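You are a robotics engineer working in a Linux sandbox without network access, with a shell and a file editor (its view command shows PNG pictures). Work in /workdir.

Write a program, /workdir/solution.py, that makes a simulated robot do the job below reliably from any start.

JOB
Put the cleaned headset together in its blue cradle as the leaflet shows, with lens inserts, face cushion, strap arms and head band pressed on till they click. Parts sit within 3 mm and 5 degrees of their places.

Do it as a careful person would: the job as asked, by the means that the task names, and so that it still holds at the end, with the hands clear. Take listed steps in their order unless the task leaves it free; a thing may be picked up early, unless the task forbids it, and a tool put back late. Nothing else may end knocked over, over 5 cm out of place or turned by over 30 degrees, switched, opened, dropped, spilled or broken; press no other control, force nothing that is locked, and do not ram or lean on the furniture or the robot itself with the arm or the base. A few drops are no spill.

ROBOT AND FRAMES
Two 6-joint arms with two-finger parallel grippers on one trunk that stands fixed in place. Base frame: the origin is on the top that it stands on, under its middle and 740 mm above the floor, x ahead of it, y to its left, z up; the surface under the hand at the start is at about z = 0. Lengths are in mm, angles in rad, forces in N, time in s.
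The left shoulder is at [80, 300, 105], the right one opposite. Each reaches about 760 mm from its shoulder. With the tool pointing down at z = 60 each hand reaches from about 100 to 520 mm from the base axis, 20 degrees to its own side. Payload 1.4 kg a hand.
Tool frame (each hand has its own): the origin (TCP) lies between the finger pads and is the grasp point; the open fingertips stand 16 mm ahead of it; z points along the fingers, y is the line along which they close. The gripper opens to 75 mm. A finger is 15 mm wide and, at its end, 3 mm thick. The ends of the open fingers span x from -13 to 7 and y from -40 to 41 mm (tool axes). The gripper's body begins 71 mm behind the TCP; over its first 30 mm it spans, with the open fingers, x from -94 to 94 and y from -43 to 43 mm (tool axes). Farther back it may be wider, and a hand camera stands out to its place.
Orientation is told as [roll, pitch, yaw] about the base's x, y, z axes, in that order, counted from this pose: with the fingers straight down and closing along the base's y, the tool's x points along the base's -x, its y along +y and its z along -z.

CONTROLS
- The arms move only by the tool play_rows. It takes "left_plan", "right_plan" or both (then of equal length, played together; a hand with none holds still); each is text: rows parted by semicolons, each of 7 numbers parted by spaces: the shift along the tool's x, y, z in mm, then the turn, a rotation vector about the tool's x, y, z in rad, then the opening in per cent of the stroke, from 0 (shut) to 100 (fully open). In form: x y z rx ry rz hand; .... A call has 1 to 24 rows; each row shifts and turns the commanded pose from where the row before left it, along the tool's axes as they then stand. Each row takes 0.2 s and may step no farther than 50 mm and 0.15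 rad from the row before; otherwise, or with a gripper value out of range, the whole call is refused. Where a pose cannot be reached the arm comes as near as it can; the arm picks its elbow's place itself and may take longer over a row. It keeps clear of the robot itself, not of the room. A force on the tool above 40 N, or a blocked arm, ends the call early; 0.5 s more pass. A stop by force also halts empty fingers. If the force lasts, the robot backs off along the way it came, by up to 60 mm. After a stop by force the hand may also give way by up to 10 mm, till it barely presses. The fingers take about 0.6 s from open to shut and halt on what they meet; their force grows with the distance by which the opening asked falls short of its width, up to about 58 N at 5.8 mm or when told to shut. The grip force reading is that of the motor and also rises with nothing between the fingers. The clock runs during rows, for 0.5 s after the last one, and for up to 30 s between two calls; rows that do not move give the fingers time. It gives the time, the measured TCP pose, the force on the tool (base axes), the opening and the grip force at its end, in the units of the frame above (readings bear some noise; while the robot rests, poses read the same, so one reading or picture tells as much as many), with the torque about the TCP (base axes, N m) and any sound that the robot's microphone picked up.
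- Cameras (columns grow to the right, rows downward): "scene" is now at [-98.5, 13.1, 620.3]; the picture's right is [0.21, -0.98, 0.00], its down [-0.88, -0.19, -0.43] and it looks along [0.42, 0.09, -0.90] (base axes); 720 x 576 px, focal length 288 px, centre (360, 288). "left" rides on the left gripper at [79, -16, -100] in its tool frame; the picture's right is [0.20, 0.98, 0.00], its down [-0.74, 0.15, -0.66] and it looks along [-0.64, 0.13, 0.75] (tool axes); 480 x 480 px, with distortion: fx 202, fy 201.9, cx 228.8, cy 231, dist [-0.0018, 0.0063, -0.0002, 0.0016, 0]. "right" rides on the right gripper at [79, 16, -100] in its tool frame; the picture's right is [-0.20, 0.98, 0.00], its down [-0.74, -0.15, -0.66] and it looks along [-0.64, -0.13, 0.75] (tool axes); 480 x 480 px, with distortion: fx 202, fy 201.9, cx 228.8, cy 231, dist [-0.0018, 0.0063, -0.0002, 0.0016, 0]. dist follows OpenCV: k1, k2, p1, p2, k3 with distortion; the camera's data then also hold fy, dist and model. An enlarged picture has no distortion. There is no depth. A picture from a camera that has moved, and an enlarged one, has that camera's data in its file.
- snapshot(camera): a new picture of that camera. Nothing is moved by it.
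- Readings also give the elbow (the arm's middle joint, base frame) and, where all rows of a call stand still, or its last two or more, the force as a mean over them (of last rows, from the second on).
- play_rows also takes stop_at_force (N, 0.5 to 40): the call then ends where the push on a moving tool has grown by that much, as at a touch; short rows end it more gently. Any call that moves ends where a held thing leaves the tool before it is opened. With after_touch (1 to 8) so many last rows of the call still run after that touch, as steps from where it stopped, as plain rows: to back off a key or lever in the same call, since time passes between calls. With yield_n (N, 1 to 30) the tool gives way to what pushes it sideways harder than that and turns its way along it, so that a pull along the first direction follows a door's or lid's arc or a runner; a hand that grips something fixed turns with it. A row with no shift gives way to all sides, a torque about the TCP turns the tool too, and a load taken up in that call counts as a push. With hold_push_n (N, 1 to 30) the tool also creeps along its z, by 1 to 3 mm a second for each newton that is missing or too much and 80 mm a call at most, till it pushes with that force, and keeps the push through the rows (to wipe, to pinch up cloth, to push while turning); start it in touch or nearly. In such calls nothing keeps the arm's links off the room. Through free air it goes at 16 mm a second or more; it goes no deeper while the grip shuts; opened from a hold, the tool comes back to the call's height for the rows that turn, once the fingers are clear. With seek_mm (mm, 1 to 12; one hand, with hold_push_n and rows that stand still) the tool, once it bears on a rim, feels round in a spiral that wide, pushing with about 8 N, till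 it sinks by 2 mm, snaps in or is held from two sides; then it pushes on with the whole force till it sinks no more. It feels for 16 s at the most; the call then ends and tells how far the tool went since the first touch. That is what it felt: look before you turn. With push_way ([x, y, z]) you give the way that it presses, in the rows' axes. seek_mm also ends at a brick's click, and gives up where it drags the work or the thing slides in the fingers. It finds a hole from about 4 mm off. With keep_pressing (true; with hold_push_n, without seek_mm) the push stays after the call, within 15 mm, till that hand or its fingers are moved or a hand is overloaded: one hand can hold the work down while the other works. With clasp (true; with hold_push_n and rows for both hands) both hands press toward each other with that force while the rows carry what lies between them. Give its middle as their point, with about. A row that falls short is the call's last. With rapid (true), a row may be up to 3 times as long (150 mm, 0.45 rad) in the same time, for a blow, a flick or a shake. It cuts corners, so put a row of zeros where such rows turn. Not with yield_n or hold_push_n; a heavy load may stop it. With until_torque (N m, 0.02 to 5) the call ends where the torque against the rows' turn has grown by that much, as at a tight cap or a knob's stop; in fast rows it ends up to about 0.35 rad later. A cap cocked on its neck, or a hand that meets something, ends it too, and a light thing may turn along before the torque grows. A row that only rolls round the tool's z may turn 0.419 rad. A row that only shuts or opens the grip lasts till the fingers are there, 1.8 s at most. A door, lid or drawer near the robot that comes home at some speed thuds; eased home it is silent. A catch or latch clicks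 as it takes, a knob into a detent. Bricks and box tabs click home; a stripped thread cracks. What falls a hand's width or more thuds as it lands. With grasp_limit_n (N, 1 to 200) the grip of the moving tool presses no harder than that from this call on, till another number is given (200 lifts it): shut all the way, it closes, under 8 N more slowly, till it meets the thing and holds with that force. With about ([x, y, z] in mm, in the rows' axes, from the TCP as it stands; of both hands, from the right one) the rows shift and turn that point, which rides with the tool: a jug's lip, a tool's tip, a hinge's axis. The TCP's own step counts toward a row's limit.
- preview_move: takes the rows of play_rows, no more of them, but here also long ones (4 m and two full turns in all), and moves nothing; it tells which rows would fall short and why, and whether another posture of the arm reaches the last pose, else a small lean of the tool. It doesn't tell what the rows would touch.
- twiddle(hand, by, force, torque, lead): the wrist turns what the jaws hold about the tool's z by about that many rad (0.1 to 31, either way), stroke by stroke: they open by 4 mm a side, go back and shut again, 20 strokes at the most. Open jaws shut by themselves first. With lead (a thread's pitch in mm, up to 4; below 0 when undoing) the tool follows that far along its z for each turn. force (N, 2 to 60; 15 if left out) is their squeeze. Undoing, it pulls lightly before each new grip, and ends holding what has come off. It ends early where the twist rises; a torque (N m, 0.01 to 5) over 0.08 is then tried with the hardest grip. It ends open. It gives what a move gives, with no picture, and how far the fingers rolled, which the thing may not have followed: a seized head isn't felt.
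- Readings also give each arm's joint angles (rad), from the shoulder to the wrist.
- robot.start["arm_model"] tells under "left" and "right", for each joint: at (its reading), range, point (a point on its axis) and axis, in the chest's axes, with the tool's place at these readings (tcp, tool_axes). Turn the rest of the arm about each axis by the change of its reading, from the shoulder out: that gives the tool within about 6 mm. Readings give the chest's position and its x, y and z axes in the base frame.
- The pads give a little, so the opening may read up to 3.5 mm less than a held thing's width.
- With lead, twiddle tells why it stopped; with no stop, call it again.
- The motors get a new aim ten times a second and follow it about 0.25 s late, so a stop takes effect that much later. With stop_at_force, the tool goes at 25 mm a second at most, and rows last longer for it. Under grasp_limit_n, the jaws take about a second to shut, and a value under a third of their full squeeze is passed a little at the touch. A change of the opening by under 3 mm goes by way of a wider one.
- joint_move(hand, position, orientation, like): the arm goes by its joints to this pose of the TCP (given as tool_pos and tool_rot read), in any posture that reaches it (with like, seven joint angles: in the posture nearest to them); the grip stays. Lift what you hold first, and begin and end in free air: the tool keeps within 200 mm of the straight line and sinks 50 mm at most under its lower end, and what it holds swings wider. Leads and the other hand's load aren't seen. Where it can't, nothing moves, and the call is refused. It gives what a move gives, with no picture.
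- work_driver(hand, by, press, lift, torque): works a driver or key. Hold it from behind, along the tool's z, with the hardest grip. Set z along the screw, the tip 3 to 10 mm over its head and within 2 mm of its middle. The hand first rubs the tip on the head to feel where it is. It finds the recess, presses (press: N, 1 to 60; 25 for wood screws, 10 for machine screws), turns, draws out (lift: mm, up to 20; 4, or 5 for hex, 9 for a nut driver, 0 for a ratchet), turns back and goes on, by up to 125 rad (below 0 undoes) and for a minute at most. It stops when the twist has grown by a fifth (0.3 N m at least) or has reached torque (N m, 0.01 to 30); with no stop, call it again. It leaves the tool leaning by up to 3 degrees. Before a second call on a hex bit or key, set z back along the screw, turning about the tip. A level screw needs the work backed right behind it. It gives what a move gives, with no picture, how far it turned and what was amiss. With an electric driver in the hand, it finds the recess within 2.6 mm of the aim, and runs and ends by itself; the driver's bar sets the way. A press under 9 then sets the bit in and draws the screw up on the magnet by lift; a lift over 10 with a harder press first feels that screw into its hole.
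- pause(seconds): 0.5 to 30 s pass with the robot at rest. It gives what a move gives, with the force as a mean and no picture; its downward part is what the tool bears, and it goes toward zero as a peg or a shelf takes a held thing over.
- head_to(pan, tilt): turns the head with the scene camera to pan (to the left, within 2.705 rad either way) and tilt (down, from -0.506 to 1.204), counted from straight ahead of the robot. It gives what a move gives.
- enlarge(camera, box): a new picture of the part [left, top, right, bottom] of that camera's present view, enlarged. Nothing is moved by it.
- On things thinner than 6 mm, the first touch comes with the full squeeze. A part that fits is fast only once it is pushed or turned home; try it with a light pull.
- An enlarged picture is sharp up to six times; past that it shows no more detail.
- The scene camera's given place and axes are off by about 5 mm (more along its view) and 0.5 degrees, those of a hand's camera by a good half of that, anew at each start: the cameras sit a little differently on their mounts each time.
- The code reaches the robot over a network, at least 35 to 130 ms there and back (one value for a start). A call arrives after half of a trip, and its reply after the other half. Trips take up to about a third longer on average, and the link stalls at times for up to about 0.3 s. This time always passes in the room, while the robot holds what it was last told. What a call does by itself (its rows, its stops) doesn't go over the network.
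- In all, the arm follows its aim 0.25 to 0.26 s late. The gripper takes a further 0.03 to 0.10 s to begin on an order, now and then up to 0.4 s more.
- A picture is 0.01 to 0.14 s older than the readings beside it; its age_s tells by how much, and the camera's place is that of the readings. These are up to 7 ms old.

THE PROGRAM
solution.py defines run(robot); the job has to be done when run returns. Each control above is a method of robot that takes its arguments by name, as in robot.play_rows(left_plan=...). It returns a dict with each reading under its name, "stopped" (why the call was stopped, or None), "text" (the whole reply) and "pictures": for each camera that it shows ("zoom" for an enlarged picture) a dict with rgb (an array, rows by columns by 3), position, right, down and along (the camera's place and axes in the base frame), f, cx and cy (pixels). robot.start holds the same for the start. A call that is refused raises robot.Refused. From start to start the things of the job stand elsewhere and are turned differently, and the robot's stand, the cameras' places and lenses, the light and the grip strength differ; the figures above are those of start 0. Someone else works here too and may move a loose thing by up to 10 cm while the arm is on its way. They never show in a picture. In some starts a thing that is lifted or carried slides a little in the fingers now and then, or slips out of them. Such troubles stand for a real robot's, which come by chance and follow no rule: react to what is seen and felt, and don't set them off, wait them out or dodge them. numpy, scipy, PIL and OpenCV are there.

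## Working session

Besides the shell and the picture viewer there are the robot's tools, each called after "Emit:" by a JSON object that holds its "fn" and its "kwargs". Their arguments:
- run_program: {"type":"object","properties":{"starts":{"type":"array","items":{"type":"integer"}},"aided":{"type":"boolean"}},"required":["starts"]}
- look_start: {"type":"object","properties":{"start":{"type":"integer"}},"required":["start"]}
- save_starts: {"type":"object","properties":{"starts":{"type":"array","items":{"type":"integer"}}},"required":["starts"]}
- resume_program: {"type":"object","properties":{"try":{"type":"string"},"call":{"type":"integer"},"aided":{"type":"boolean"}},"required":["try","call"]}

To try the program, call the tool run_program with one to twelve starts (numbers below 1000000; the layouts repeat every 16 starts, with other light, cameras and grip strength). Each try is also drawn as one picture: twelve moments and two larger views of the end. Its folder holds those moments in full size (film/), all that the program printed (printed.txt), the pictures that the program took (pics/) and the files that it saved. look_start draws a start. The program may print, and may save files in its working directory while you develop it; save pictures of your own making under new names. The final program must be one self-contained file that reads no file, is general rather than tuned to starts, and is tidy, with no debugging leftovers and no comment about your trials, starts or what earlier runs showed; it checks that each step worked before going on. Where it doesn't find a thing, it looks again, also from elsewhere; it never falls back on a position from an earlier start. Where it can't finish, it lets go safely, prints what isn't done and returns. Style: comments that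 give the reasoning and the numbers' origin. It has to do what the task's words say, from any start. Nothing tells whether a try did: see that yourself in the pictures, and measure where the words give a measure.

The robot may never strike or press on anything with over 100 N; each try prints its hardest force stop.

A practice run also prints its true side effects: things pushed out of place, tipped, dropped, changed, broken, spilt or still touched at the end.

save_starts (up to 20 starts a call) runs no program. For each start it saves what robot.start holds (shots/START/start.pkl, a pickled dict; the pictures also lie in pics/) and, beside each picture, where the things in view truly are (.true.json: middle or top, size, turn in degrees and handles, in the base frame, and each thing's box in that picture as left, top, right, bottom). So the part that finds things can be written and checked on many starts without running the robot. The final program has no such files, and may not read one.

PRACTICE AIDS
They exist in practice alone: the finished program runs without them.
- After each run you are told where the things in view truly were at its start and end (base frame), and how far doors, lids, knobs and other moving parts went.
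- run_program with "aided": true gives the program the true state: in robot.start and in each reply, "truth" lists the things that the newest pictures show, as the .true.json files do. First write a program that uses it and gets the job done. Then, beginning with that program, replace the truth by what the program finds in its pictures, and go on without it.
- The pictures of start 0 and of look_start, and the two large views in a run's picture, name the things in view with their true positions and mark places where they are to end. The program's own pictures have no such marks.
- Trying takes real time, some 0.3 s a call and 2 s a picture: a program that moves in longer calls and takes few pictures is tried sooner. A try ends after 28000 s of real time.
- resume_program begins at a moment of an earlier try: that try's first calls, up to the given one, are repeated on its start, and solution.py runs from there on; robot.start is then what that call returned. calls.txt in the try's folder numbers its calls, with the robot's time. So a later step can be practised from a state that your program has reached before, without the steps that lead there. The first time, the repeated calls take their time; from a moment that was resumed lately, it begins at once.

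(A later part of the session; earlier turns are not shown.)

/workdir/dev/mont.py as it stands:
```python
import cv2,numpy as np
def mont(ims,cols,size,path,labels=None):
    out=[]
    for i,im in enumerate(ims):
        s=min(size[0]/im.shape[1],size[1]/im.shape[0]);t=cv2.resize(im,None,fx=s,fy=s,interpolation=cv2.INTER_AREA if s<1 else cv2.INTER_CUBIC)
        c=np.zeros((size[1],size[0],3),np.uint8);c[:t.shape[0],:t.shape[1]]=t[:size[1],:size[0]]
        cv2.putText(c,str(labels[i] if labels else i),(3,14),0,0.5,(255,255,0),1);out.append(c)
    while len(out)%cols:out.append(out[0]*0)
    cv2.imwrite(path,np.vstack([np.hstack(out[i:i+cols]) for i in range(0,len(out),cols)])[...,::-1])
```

Emit:
{"fn": "run_program", "kwargs": {"starts": [10], "aided": true}}

```text
start 10: the program crashed; ended at 365 s after 291 calls; force stops 0; side effects: hs arm1 is still touched; picture: runs/010_start10/film.png
truly, at the start (base frame, mm): spacer frame middle [410.0, 300.0, 5.0], turned -101.0 degrees; lens insert middle [460.0, 118.0, 7.0], turned -82.0 degrees; strap arm middle [316.0, -162.0, 68.0], turned -64.0 degrees; lens insert middle [191.0, 185.0, 7.0], turned 174.0 degrees; strap arm middle [341.0, -213.0, 68.0], turned -64.0 degrees; face cushion middle [435.0, -170.0, 16.0], turned -88.0 degrees; head band middle [369.0, -350.0, 46.0], turned 153.0 degrees; slotted block middle [328.0, -188.0, 15.0], turned -64.0 degrees; headset visor middle [310.0, 50.0, 39.0], turned -90.0 degrees; leaflet middle [619.0, 50.0, 133.0], turned -90.0 degrees
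truly, at the end (base frame, mm): spacer frame middle [310.0, 50.0, 58.0], turned -91.0 degrees; lens insert middle [423.0, 173.0, 7.0], turned -83.0 degrees; strap arm middle [309.0, -42.0, 83.0], turned -90.0 degrees; lens insert middle [314.0, 82.0, 60.0], turned 130.0 degrees; strap arm middle [311.0, 152.0, 153.0], turned -91.0 degrees; face cushion middle [305.0, 61.0, 79.0], turned -90.0 degrees; head band middle [369.0, -350.0, 46.0], turned 153.0 degrees; headset visor middle [310.0, 50.0, 39.0], turned -91.0 degrees; leaflet middle [619.0, 50.0, 133.0], turned -90.0 degrees; slotted block middle [331.0, -187.0, 15.0], turned -66.0 degrees
.2  0.9 10.8  0.8  0.5  0.5] F [2.9, 4.9, 6.8] w 5.2
press 4 t 315.5 off [0.7 1.1 9.1 1.  0.6 0.5] F [2.1, 2.2, 8.3] w 5.2
press 8 t 316.7 off [1.3 0.8 7.5 1.  0.4 0.6] F [2.7, 2.5, 11.4] w 5.2
press 12 t 317.9 off [1.6 0.4 5.6 0.8 0.2 0.6] F [1.8, 0.9, 11.4] w 5.2
  >> 319.1 heard snap
press 16 t 319.1 off [ 2.8 -0.7  4.7  0.6 -0.   0.7] F [1.3, 0.6, 17.1] w 5.2
press 20 t 320.3 off [ 4.  -2.   3.9  0.4 -0.3  0.7] F [0.6, -0.5, 19.1] w 5.2
press 25 t 321.6 off [ 7.6 -3.5 -1.1 -0.1 -1.2  0.6] F [1.6, 1.1, 22.5] w 5.2
press 30 t 322.8 off [ 7.9 -4.  -1.9 -0.2 -1.3  0.6] F [2.2, 0.1, 26.3] w 5.2
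  fit [86, 87] cradle=0.91 headse=0.47 lens i=0.28 lens i=0.49 spacer=0.43 face c=0.26 strap =0.94 | [ 0.4 -0.   0.6 -0.1 -0.5  0. ] [ 0.1  0.   0.  -0.  -0.1  0. ]
seen t 324.4 off [0.5 1.5 6.3 1.  0.6 0.4] F [-2.0, -4.3, 0.3] w 5.2
[306.0, -42.0, 84.0] yaw -90.0 tilt 3 z [23.0, 145.0]
  fit [88] cradle=0.92 headse=0.63 lens i=0.21 lens i=0.92 spacer=0.70 face c=0.18 strap =0.73 | [-0.3  0.  -0.  -0.2 -0.8 -0. ] [-0.1  0.   0.1 -0.   0.  -0. ]
final t 337.1 off [ 0.6  1.4  5.   0.6 -0.3  0.4] F [3.7, -0.2, 4.3] w 20.0
[309.0, -42.0, 83.0] yaw -90.0 tilt 0 z [23.0, 143.0]
== strap arm right cost 1.9 w 6 lean 52 t 337.1
  fit [89] strap =0.85 slotte=0.58 | [ 8.  -2.2 -0.6  0.7 -1.  -2.2] [-0.3 -1.1 -0.   0.   0.  -0.1]
  fit [90] strap =0.78 slotte=0.48 | [ 0.9  0.4  0.2  0.1  0.2 -0.3] [0.1 0.3 0.  0.  0.  0.1]
  fit [91] strap =0.79 slotte=0.45 | [ 0.4  1.1 -0.2  0.1 -0.4  0. ] [ 0.4 -0.4 -0.   0.  -0.  -0.3]
  fit [92] strap =0.83 | [-0.2  1.7  0.1  0.4 -0.  -0. ]
held w 5.2 60.0 vs plan [-0.3  0.7 -0.3  0.2  0.  -0. ] est [ 339.2 -213.9   34.3] [341.0, -213.0, 94.0] yaw -66.0 tilt 0 z [34.0, 154.0]
  fit [93, 94] cradle=0.85 headse=0.57 lens i=0.21 lens i=0.67 spacer=0.59 face c=0.23 strap =0.32 strap =0.68 | [ 9.2 -8.6 26.5 -2.1  1.6  3.8] [ 0.1 -0.  -0.3 -0.8 -0.  -0.3]
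Traceback (most recent call last):
  File "solution.py", line 1077, in run
    job.offer(arm,part,goal)
    ~~~~~~~~~^^^^^^^^^^^^^^^
  File "solution.py", line 999, in offer
    arm.line(tool_at(part.entry + 8))
    ~~~~~~~~^^^^^^^^^^^^^^^^^^^^^^^^^
  File "solution.py", line 684, in line
    raise Setback(f"{self.side} arm: out of reach")
<run_path>.Setback: right arm: out of reach
```

```bash
cd /workdir; cut -c1-230 runs/010_start10/printed.txt | head -75
```

```text
  fit [1] cradle=0.93 headse=0.84 | [-5.  -0.9 -7.6 -0.1  0.4 -0. ]
  fit [2] grippe=0.98 | [ 0.8  1.2 -0.9 -0.2  0.1  0.1]
  fit [3] grippe=0.99 | [-0.3  1.4 -0.7 -0.1 -0.   0. ]
== lens insert left cost 1.5 w 46 lean 0 t 3.6
  fit [4] lens i=0.98 | [-3.7  1.6 -0.7 -2.1  0.2  0.2] [-0.4 -0.2 -0.  -0.  -0.   0.2]
  fit [5] lens i=0.00 | [-0. -0.  0.  0.  0. -0.] [-0.  0.  0.  0. -0. -0.]
  fit [6] lens i=0.00 | [-0.  0.  0.  0.  0.  0.] [-0. -0.  0.  0. -0.  0.]
  fit [7] lens i=0.03 | [ 2.5  5.5  3.7 -0.4  0.6  0.4]
held w 0.0 45.3 vs plan [ 2.6  5.   4.4 -0.3  0.6  1.3] est [454.5 121.3  25.7] [423.0, 173.0, 7.0] yaw -83.0 tilt 0 z [0.0, 13.0]
  fit [8, 9] cradle=0.94 headse=0.84 lens i=0.15 | [-3.5  2.6  6.3 -0.4 -0.1 -0.7] [-1.   0.7 -0.8 -0.  -0.4 -0.1]
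  fit [10, 11] cradle=0.95 headse=0.83 lens i=0.17 | [-1.5  2.4  5.   0.  -0.1 -0.3] [ 0.6 -0.4 -0.6  0.2  0.1 -0. ]
  fit [12, 13] cradle=0.94 headse=0.80 lens i=0.17 | [-2.6  2.9  4.3 -0.1 -0.2 -0.3] [-0.1 -0.3  0.8  0.3 -0.   0. ]
over t 42.4 off [ 0.3 -0.  14.7  0.2  0.2  0.3] F [-3.4, 3.9, 6.0] w 0.0
[423.0, 173.0, 7.0] yaw -83.0 tilt 0 z [0.0, 13.0]
down t 45.1 off [-1.1  0.3 14.1 -0.8  0.3 -0.3] F [1.4, -0.3, 14.4] w 0.0
  fit [14, 15] cradle=0.86 headse=0.59 lens i=0.16 | [-1.   1.3  3.5 -0.3 -0.8 -0.5] [ 0.2  0.3 -0.3 -0.1  0.1  0.1]
seen t 45.1 off [-1.1  0.3 14.1 -0.8  0.3 -0.3] F [1.4, -0.3, 14.4] w 0.0
press 4 t 46.8 off [-0.9  0.5 13.5 -0.7  0.3 -0.4] F [1.5, -0.3, 17.7] w 0.0
press 8 t 48.0 off [-0.6  0.7 13.  -0.7  0.3 -0.4] F [1.5, 0.3, 21.1] w 0.0
press 12 t 49.2 off [-0.7  2.7 11.  -0.3  0.3 -0.4] F [0.5, 0.3, 24.5] w 0.0
press 16 t 50.5 off [-0.6  2.9  9.8 -0.1  0.2 -0.5] F [1.1, 0.5, 27.2] w 0.0
press 20 t 51.7 off [-0.5  3.4  6.6  0.4  0.  -0.5] F [-0.2, 1.0, 28.3] w 0.0
press 25 t 52.9 off [-0.7  3.6  5.8  0.4  0.  -0.5] F [-2.6, 3.6, 33.9] w 0.0
press 30 t 54.1 off [-0.1  3.7  5.2  0.5  0.  -0.5] F [-2.1, 2.0, 36.9] w 0.0
  fit [16, 17] cradle=0.86 headse=0.60 lens i=0.17 | [-1.1  1.1  4.7 -0.4 -1.  -0.4] [ 0.1 -0.8  0.7  0.3 -0.   0. ]
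seen t 55.7 off [-1.4  0.3 15.3 -1.1  0.6 -0.4] F [4.0, -2.9, 5.7] w 0.0
[423.0, 173.0, 7.0] yaw -83.0 tilt 0 z [0.0, 13.0]
  fit [18] cradle=0.97 headse=0.84 lens i=0.21 | [-0.8  0.6 -0.8  0.1  0.  -0. ] [-0.1 -0.2 -0.1  0.   0.  -0. ]
final t 68.6 off [-2.4 -3.2 15.7 -1.8  0.8 -0.2] F [1.8, -1.2, 2.1] w 57.7
[423.0, 173.0, 7.0] yaw -83.0 tilt 0 z [0.0, 13.0]
== lens insert left cost 1.5 w 46 lean 0 t 68.6
  fit [19] lens i=0.88 | [-2.6  1.2  7.8  0.1  0.3 -0.3] [-0.3 -0.1  0.   0.  -0.  -0.3]
  fit [20] lens i=0.96 | [-0.2 -0.4 -0.4  0.4 -0.1  0.2] [-0.1  0.3 -0.   0.   0.   0.7]
  fit [21] lens i=0.90 | [-0.2  0.1  0.1 -0.3 -0.1  0.1] [-0.1 -0.   0.  -0.   0.   0.5]
  fit [22] lens i=0.81 | [-0.2 -0.5  0.5 -0.1  0.   1.9]
held w 44.0 59.7 vs plan [-0.7  0.4  0.4 -0.  -0.1  1.4] est [191.1 184.6  28.4] [191.0, 185.0, 34.0] yaw 174.0 tilt 0 z [27.0, 41.0]
  fit [23, 24] cradle=0.87 headse=0.83 lens i=0.16 lens i=0.96 | [ 4.7  0.3 -2.5 -0.6  0.2 -0.9] [-0.2 -0.  -0.5 -0.3  0.8  0.1]
  fit [25, 26] cradle=0.80 headse=0.64 lens i=0.15 lens i=0.91 | [ 1.2 -0.8  1.2 -0.6 -0.  -0.5] [-0.6 -0.2  1.1 -0.   0.  -0. ]
  fit [27, 28] cradle=0.88 headse=0.82 lens i=0.16 lens i=0.94 | [-0.1  0.7 -1.   0.5 -0.   0.9] [ 0.4  0.2 -1.   0.2  0.3  0. ]
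  fit [29, 30] cradle=0.88 headse=0.83 lens i=0.16 lens i=0.96 | [-0.7  0.1  0.2  0.  -0.  -0. ] [-0.  0.  0.  0. -0. -0.]
over t 108.9 off [ 0.3  0.5 10.6 -0.3 -0.5  1.6] F [3.1, -1.5, 0.6] w 44.0
[313.0, 82.0, 72.0] yaw 133.0 tilt 2 z [64.0, 79.0]
down t 111.4 off [ 0.6 -0.1  1.1 -0.1 -0.1  0.1] F [-1.4, -0.6, 2.8] w 44.0
  fit [31, 32] cradle=0.89 headse=0.81 lens i=0.13 lens i=0.97 | [-0.  -0.1 -1.   0.1 -0.1 -0.1] [ 0.2  0.1 -0.2  0.3 -0.2  0.1]
seen t 111.4 off [ 0.8 -0.2  1.9  0.1 -0.4  0.2] F [-1.4, -0.6, 2.8] w 44.0
  >> 113.2 heard snap
press 4 t 113.2 off [ 1.2  0.4 -1.8  0.5 -0.3  0.1] F [0.9, -0.2, 5.7] w 44.0
press 8 t 114.4 off [ 1.4  0.8 -2.6  0.6 -0.3  0.1] F [-3.1, 1.3, 9.2] w 44.0
press 12 t 115.6 off [ 1.8  1.1 -3.   0.7 -0.3  0.1] F [-1.4, 0.9, 13.1] w 44.0
press 16 t 116.8 off [ 1.5  1.1 -3.3  0.7 -0.3 -0. ] F [-1.0, 1.1, 18.1] w 44.0
press 20 t 118.0 off [ 1.6  1.2 -3.8  0.7 -0.3 -0. ] F [-1.6, 0.9, 22.0] w 44.0
press 25 t 119.2 off [ 0.6  2.6 -5.9  1.1 -0.  -0.1] F [-1.1, 0.4, 25.6] w 44.0
press 30 t 120.5 off [ 0.5  3.4 -9.4  1.6  0.2  0. ] F [-0.8, 0.8, 28.3] w 44.0
  fit [33, 34] cradle=0.90 headse=0.80 lens i=0.14 lens i=0.89 | [ 0.5 -0.6 -0.2  0.1  0.2  0. ] [-0.5  0.   0.2  0.2  0.9  0. ]
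seen t 121.9 off [ 0.4  0.1 -1.3  0.5  0.8  0. ] F [0.2, -0.1, 3.4] w 44.0
[314.0, 82.0, 60.0] yaw 131.0 tilt 0 z [53.0, 66.0]
  fit [35] cradle=0.95 headse=0.85 lens i=0.21 lens i=0.99 | [ 1.  -0.5 -0.5 -0.3 -0.5  0.1] [-0.  -0.1 -0.  -0.   0.  -0. ]
final t 133.5 off [ 1.2 -0.3 -2.   0.2  0.3  0.1] F [3.7, -1.8, 4.5] w 58.1
[314.0, 82.0, 60.0] yaw 131.0 tilt 0 z [53.0, 66.0]
== spacer frame left cost 1.4 w 7.7 lean 15 t 133.5
  fit [36] spacer=0.84 | [-2.4  2.9 -1.3 -0.2 -0.2 -0.3] [-0.2 -0.3 -0.   0.  -0.  -0.1]
  fit [37] spacer=0.45 | [ 0.1  0.7 -1.1  0.  -0.6  0. ] [ 0.2 -0.5 -0.   0.   0.   0.1]
  fit [38] spacer=0.84 | [ 0.1  0.2 -1.4 -0.2  0.1  0.1] [ 0.3 -0.1 -0.  -0.  -0.   0.1]
  fit [39] spacer=0.83 | [ 0.3 -0.6  0.1 -0.1 -0.1  0.1]
held w 7.0 60.1 vs plan [ 0.8  0.2  0.4  0.  -0.1 -0.2] est [409.5 300.5  22.3] [411.0, 300.0, 26.0] yaw -101.0 tilt 1 z [20.0, 31.0]
  fit [40, 41] cradle=0.93 headse=0.83 lens i=0.15 lens i=0.48 spacer=0.86 | [ 6.2 -1.3  3.   0.3  0.3  0.4] [ 0.   0.   0.1  0.2  0.  -0. ]
  fit [42, 43] cradle=0.92 headse=0.79 lens i=0.25 lens i=0.41 spacer=0.84 | [ 0.3  1.  -0.3 -0.2  0.1 -0.2] [-0.  -0.1 -0.1  0.   0.1 -0.1]
  fit [44, 45] cradle=0.93 headse=0.77 lens i=0.27 lens i=0.43 spacer=0.83 | [ 0.5 -0.  -0.3 -0.1  0.2 -0.2] [ 0.  0.  0.  0. -0.  0.]
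over t 161.4 off [-0.2  0.2 21.   0.1  0.1  0.1] F [0.2, -0.1, 2.5] w 7.0
[310.0, 50.0, 79.0] yaw -90.0 tilt 0 z [74.0, 84.0]
down t 165.0 off [-0.5 -0.2  0.  -0.1  0.2  0.1] F [-0.2, 0.9, 3.9] w 7.0
  fit [46, 47] cradle=0.93 headse=0.73 lens i=0.21 lens i=0.43 spacer=0.86 | [-0.1  0.  -0.   0.1 -0.1  0. ] [-0.  -0.1 -0.1  0.1  0.1 -0.1]
seen t 165.0 off [-0.5 -0.3  0.1 -0.1  0.2 -0. ] F [-0.2, 0.9, 3.9] w 7.0
press 4 t 166.9 off [-0.5 -0.5 -0.4 -0.1  0.2 -0. ] F [2.3, -1.1, 10.0] w 7.0
  fit [48, 49] cradle=0.93 headse=0.72 lens i=0.17 lens i=0.44 spacer=0.87 | [-0.8 -0.6  0.7  0.1  0.   0.2] [-0.   0.  -0.1  0.   0.   0. ]
```

```bash
cd /workdir; cat > dev/m.py <<'E'
import sys,glob,cv2
sys.path.insert(0,'/workdir/dev')
from mont import mont
run=glob.glob(f'/workdir/runs/{sys.argv[1]}*')[0];ids=[]
for a in sys.argv[2].split(','):
    p=a.split('-');ids+=list(range(int(p[0]),int(p[-1])+1))
cols=int(sys.argv[3]) if len(sys.argv)>3 else 4;sz=int(sys.argv[4]) if len(sys.argv)>4 else 400
mont([cv2.imread(f'{run}/o{i:03d}.jpg')[...,::-1] for i in ids],cols,(sz,sz),'/workdir/pics/v.png',ids)
E
python3 dev/m.py 010 2-21 5 380
```

```text
(no output)
```

View /workdir/pics/v.png

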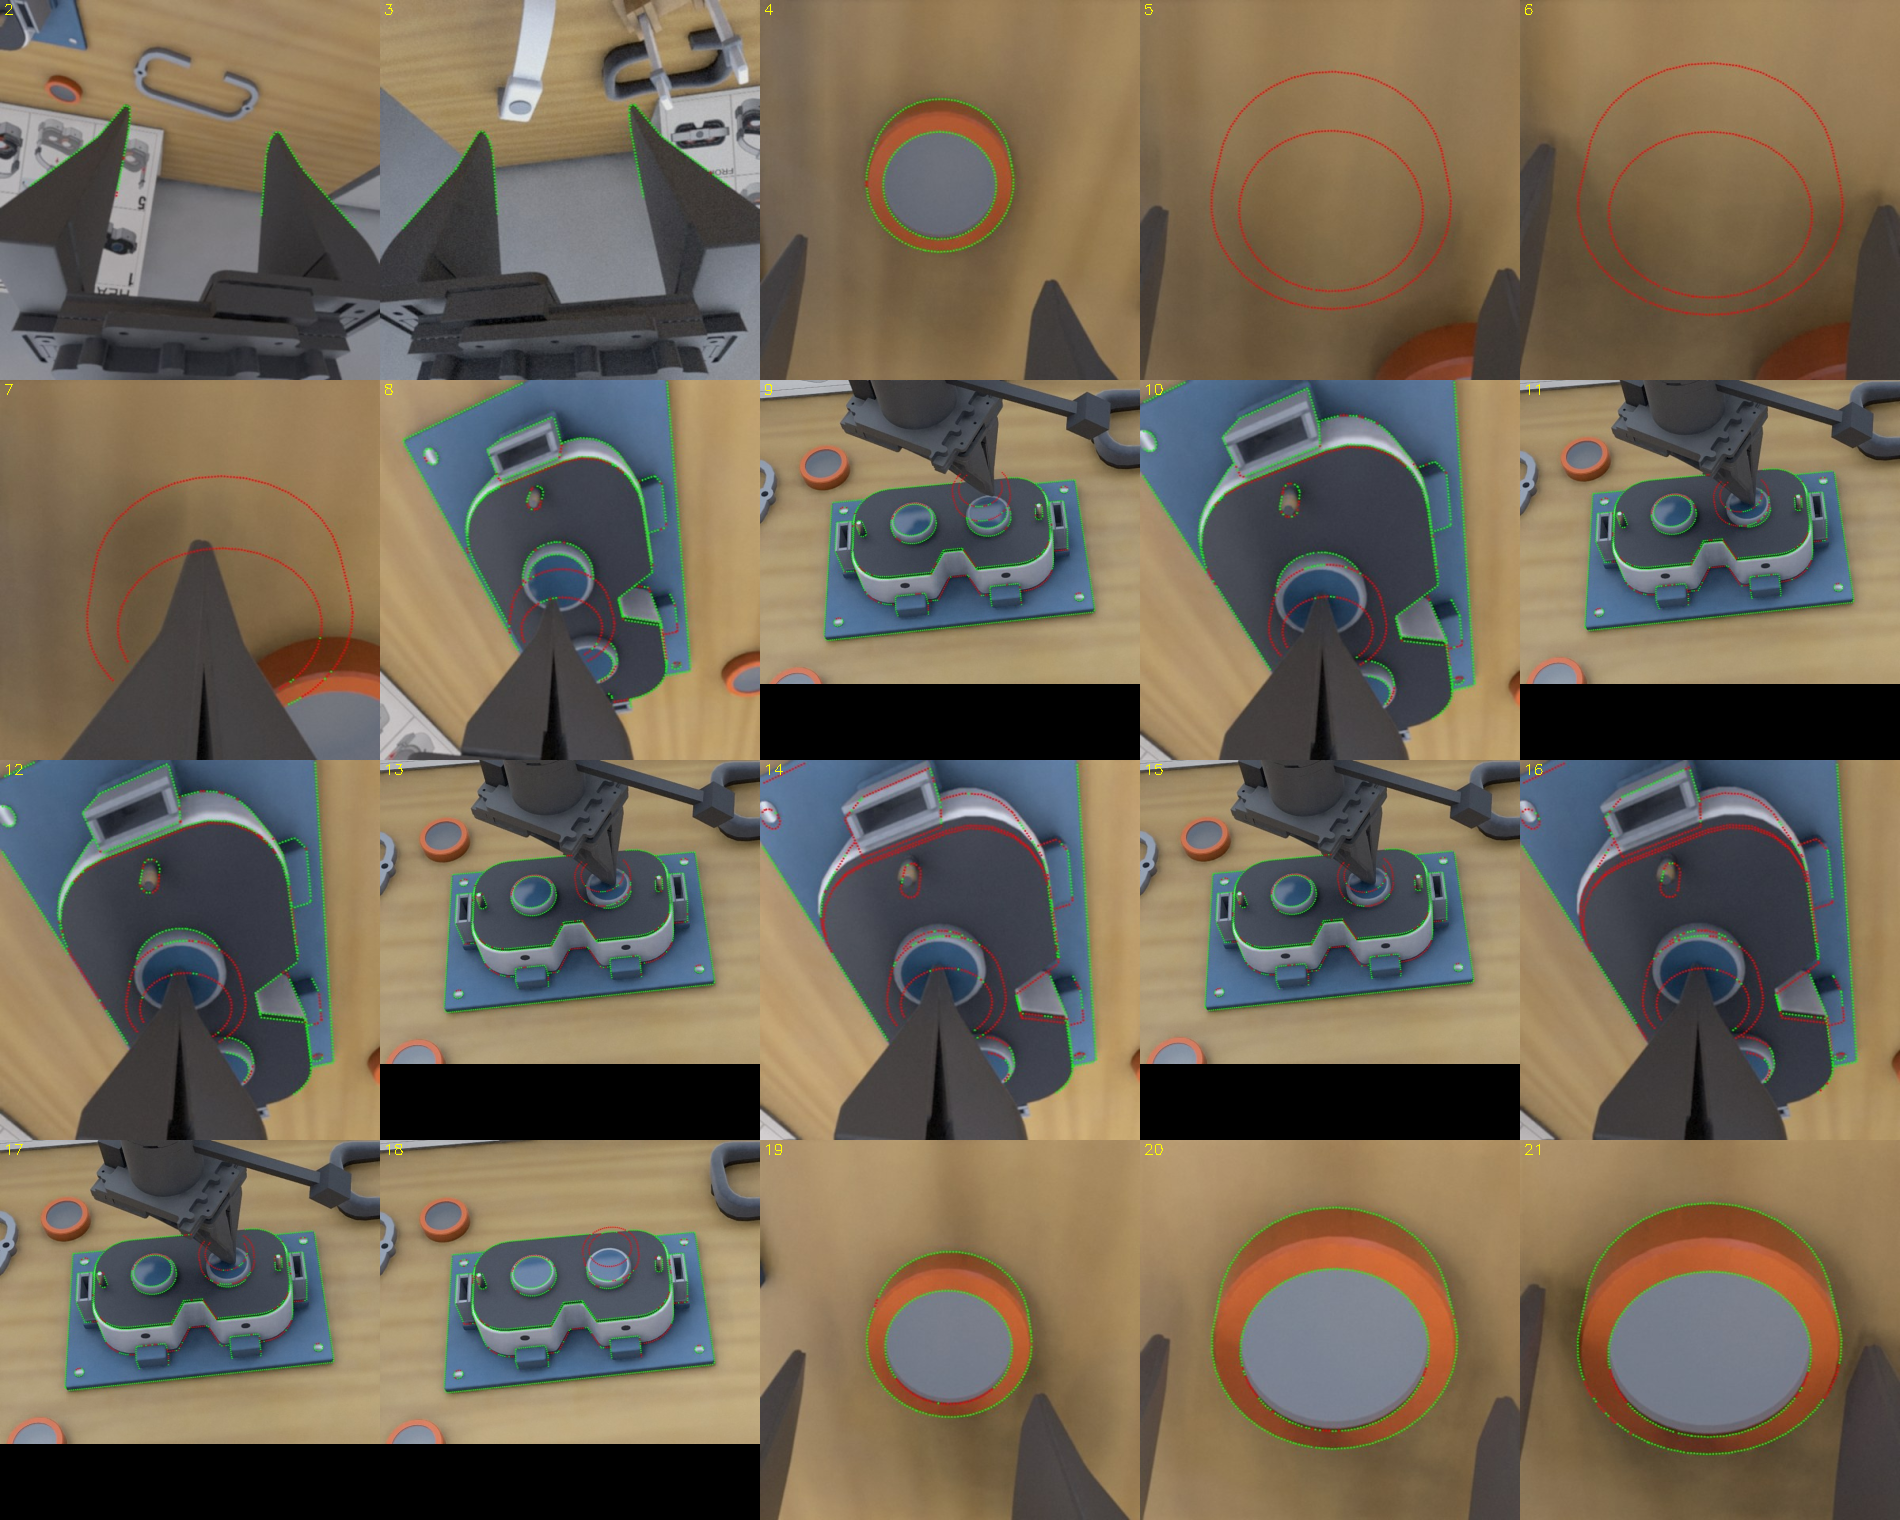

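```bash
cd /workdir; cut -c1-200 runs/010_start10/printed.txt | sed -n 76,125p
```

```text
seen t 168.1 off [-0.5 -0.3  0.  -0.1  0.1 -0. ] F [2.5, -2.3, 3.4] w 7.0
[309.0, 50.0, 58.0] yaw -90.0 tilt 0 z [53.0, 64.0]
  fit [50] cradle=0.96 headse=0.74 lens i=0.21 lens i=1.00 spacer=0.92 | [ 0.7  1.3  0.1  0.6 -0.2  0.1] [-0.  -0.  -0.1 -0.   0.   0. ]
final t 180.3 off [-0.  -0.8  0.7  0.1 -0.1  0.1] F [3.3, -0.9, 3.3] w 21.8
[310.0, 50.0, 58.0] yaw -90.0 tilt 0 z [53.0, 63.0]
== face cushion right cost 0.8 w 12.6 lean 15 t 7.0
  fit [51] face c=0.86 | [-0.7 -3.6 -0.5  1.  -0.1 -1.1] [ 0.1 -0.4 -0.  -0.  -0.  -0.9]
  fit [52] face c=0.47 | [-0.6  0.3  0.6  0.  -0.1 -0.1] [ 0.5  0.2  0.  -0.  -0.  -0.5]
  fit [53] face c=0.54 | [-0.8  0.9  0.   0.8  0.1 -0.3] [ 0.5  0.6 -0.  -0.   0.  -0.5]
  fit [54] face c=0.72 | [ 1.4 -0.1  0.8 -0.7  0.4 -0.1]
held w 11.1 60.5 vs plan [ 1.5 -0.1  2.5 -0.6  0.4 -0.4] est [ 433.3 -172.2   22.6] [432.0, -170.0, 37.0] yaw -88.0 tilt 1 z [20.0, 54.0]
  fit [55, 56] cradle=0.91 headse=0.69 lens i=0.18 lens i=0.61 spacer=0.72 face c=0.43 | [-4.2  3.5  0.   1.4 -0.5 -1. ] [ 0.1  0.2 -0.   0.6 -0.2  0.2]
  fit [57, 58] cradle=0.88 headse=0.55 lens i=0.26 lens i=0.64 spacer=0.54 face c=0.44 | [ 0.6  1.4  0.9  0.3 -2.4 -0.5] [ 0.2  0.3  0.1  0.5 -0.2  0.2]
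  fit [59, 60] cradle=0.85 headse=0.59 lens i=0.28 lens i=0.64 spacer=0.51 face c=0.46 | [ 0.4  1.5  0.1  0.3 -1.7 -0.2] [ 0.1  0.3 -0.2  0.9 -0.1  0. ]
  fit [61, 62] cradle=0.88 headse=0.58 lens i=0.23 lens i=0.66 spacer=0.48 face c=0.44 | [ 0.3  1.3  0.   0.5 -1.5 -0.1] [ 0.1  0.3 -0.4  1.1 -0.2  0.1]
  fit [63, 64] cradle=0.86 headse=0.55 lens i=0.26 lens i=0.64 spacer=0.49 face c=0.48 | [ 0.6  1.3  0.4  0.3 -1.7 -0.1] [-0.1 -0.1 -1.2 -0.2 -0.2 -0.1]
  fit [65, 66] cradle=0.83 headse=0.59 lens i=0.24 lens i=0.67 spacer=0.49 face c=0.45 | [ 0.2  1.3  0.3  0.  -1.6 -0.3] [-0.1 -0.1 -1.2  0.2 -0.2 -0.1]
over t 241.7 off [-0.3  0.5 10.8 -0.   0.  -0.1] F [-1.5, -0.1, 1.7] w 11.1
[306.0, 57.0, 86.0] yaw -89.0 tilt 2 z [68.0, 103.0]
down t 244.5 off [-0.5  0.2 11.1  0.9  1.  -0.1] F [7.8, 9.1, 8.6] w 11.1
  fit [67, 68] cradle=0.87 headse=0.56 lens i=0.23 lens i=0.66 spacer=0.48 face c=0.46 | [ 0.6  1.3 -0.2  0.5 -1.5  0. ] [ 0.  -0.  -1.1 -0.1 -0.8 -0.2]
seen t 244.5 off [-0.5  0.2 11.1  0.9  1.  -0.1] F [7.8, 9.1, 8.6] w 11.1
press 4 t 246.8 off [-0.3  0.5  9.9  1.   1.  -0. ] F [-0.6, 1.2, 7.2] w 11.1
press 8 t 248.0 off [ 0.2  0.9  9.2  1.   0.9 -0. ] F [2.9, 5.7, 12.5] w 11.1
press 12 t 249.2 off [-0.   0.9  8.5  1.1  0.8  0.1] F [0.5, 3.3, 14.8] w 11.1
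press 16 t 250.5 off [-0.8  0.8  3.6  1.1  0.8  0.3] F [-0.4, 1.7, 17.5] w 11.1
press 20 t 251.7 off [-0.6  1.   2.8  1.1  0.7  0.4] F [0.8, 1.8, 19.7] w 11.1
press 25 t 252.9 off [0.6 0.  0.6 0.9 0.3 0.5] F [1.2, 2.9, 24.4] w 11.5
press 30 t 254.1 off [ 0.7  0.1 -2.6  0.8 -0.   0.4] F [-1.9, -0.8, 25.8] w 11.5
  fit [69, 70] cradle=0.83 headse=0.59 lens i=0.19 lens i=0.72 spacer=0.45 face c=0.31 | [-0.1  0.8 -0.1  0.1 -1.1 -0.1] [-0.5 -0.5 -1.  -1.5 -0.3  0.2]
seen t 255.7 off [-2.4  0.1  4.7  1.   1.2  0.4] F [-2.9, -3.1, 1.9] w 11.5
[306.0, 59.0, 82.0] yaw -88.0 tilt 3 z [62.0, 102.0]
  fit [71] cradle=0.95 headse=0.68 lens i=0.24 lens i=0.93 spacer=0.75 face c=0.26 | [-1.2 -0.8 -1.1 -2.   0.  -1.1] [-0.1 -0.   0.  -0.   0.  -0. ]
final t 269.6 off [-3.9 -1.3  3.5 -1.   1.3 -0.5] F [3.8, 0.4, 3.7] w 26.3
[306.0, 59.0, 82.0] yaw -88.0 tilt 3 z [62.0, 102.0]
== strap arm right cost 0.9 w 6 lean 28 t 269.6
  fit [72] strap =0.93 slotte=0.50 | [-2.7  4.9 -2.5  0.8 -0.7 -1.2] [ 0.3  0.1 -0.   0.   0.  -0.2]
  fit [73] strap =0.92 slotte=0.49 | [ 0.2  0.2 -1.8 -0.  -0.1  0.1] [ 1.1  0.8  0.  -0.  -0.   0.4]
  fit [74] strap =0.74 slotte=0.44 | [ 0.6 -1.  -0.8 -0.2 -0.  -0. ] [-0.1  0.4 -0.  -0.  -0.  -0.6]
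  fit [75] strap =0.93 | [ 0.9  2.  -0.4 -0.6  0.   0.4]
held w 5.2 59.9 vs plan [-0.1 -0.4 -1.8 -0.9  0.1  0.7] est [ 319.7 -162.7   35.4] [319.0, -163.0, 95.0] yaw -65.0 tilt 0 z [35.0, 155.0]
  fit [76, 77] cradle=0.94 headse=0.64 lens i=0.28 lens i=0.60 spacer=0.62 face c=0.31 strap =0.85 | [ 1.4  0.9 -3.4 -0.5  0.4  0.8] [-0.  -0.1  0.  -0.2 -0.  -0. ]
  fit [78, 79] cradle=0.94 headse=0.58 lens i=0.26 lens i=0.52 spacer=0.49 face c=0.33 strap =0.92 | [-2.2  0.1  2.9 -0.2  1.5  0. ] [ 0.2  0.3 -0.3  0.  -0.1 -0.1]
  fit [80, 81] cradle=0.95 headse=0.63 lens i=0.26 lens i=0.56 spacer=0.49 face c=0.32 strap =0.97 | [-2.2  0.3  1.1  0.5  1.2 -0.1] [-0.   0.2 -0.2 -0.1  0.  -0.1]
  fit [82, 83] cradle=0.93 headse=0.61 lens i=0.28 lens i=0.50 spacer=0.51 face c=0.32 strap =0.95 | [-0.   0.2  0.3 -0.   0.   0.2] [ 0.1  0.1 -0.2 -0.1 -0.  -0.1]
over t 308.9 off [-0.4  0.2 34.7 -1.5  0.4 -1.3] F [0.3, 1.3, -0.5] w 5.2
[309.0, -40.0, 112.0] yaw -91.0 tilt 2 z [52.0, 173.0]
down t 313.4 off [-1.   0.2 10.4  0.6  0.8  0.2] F [2.9, 4.9, 6.8] w 5.2
  fit [84, 85] cradle=0.95 headse=0.51 lens i=0.29 lens i=0.50 spacer=0.53 face c=0.27 strap =0.94 | [-0.2 -0.5 -0.5  0.1 -0.3 -0.4] [ 0.1  0.  -0.2 -0.1 -0.1 -0. ]
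seen t 313.4 off [ 0.2  0.9 10.8  0.8  0.5  0.5] F [2.9, 4.9, 6.8] w 5.2
```

```bash
cd /workdir; python3 dev/m.py 010 37,39,44,45,54,55,56,57,60,61,64,65,66,67,68,69,72,77,78,93 5 380
```

```text
(no output)
```

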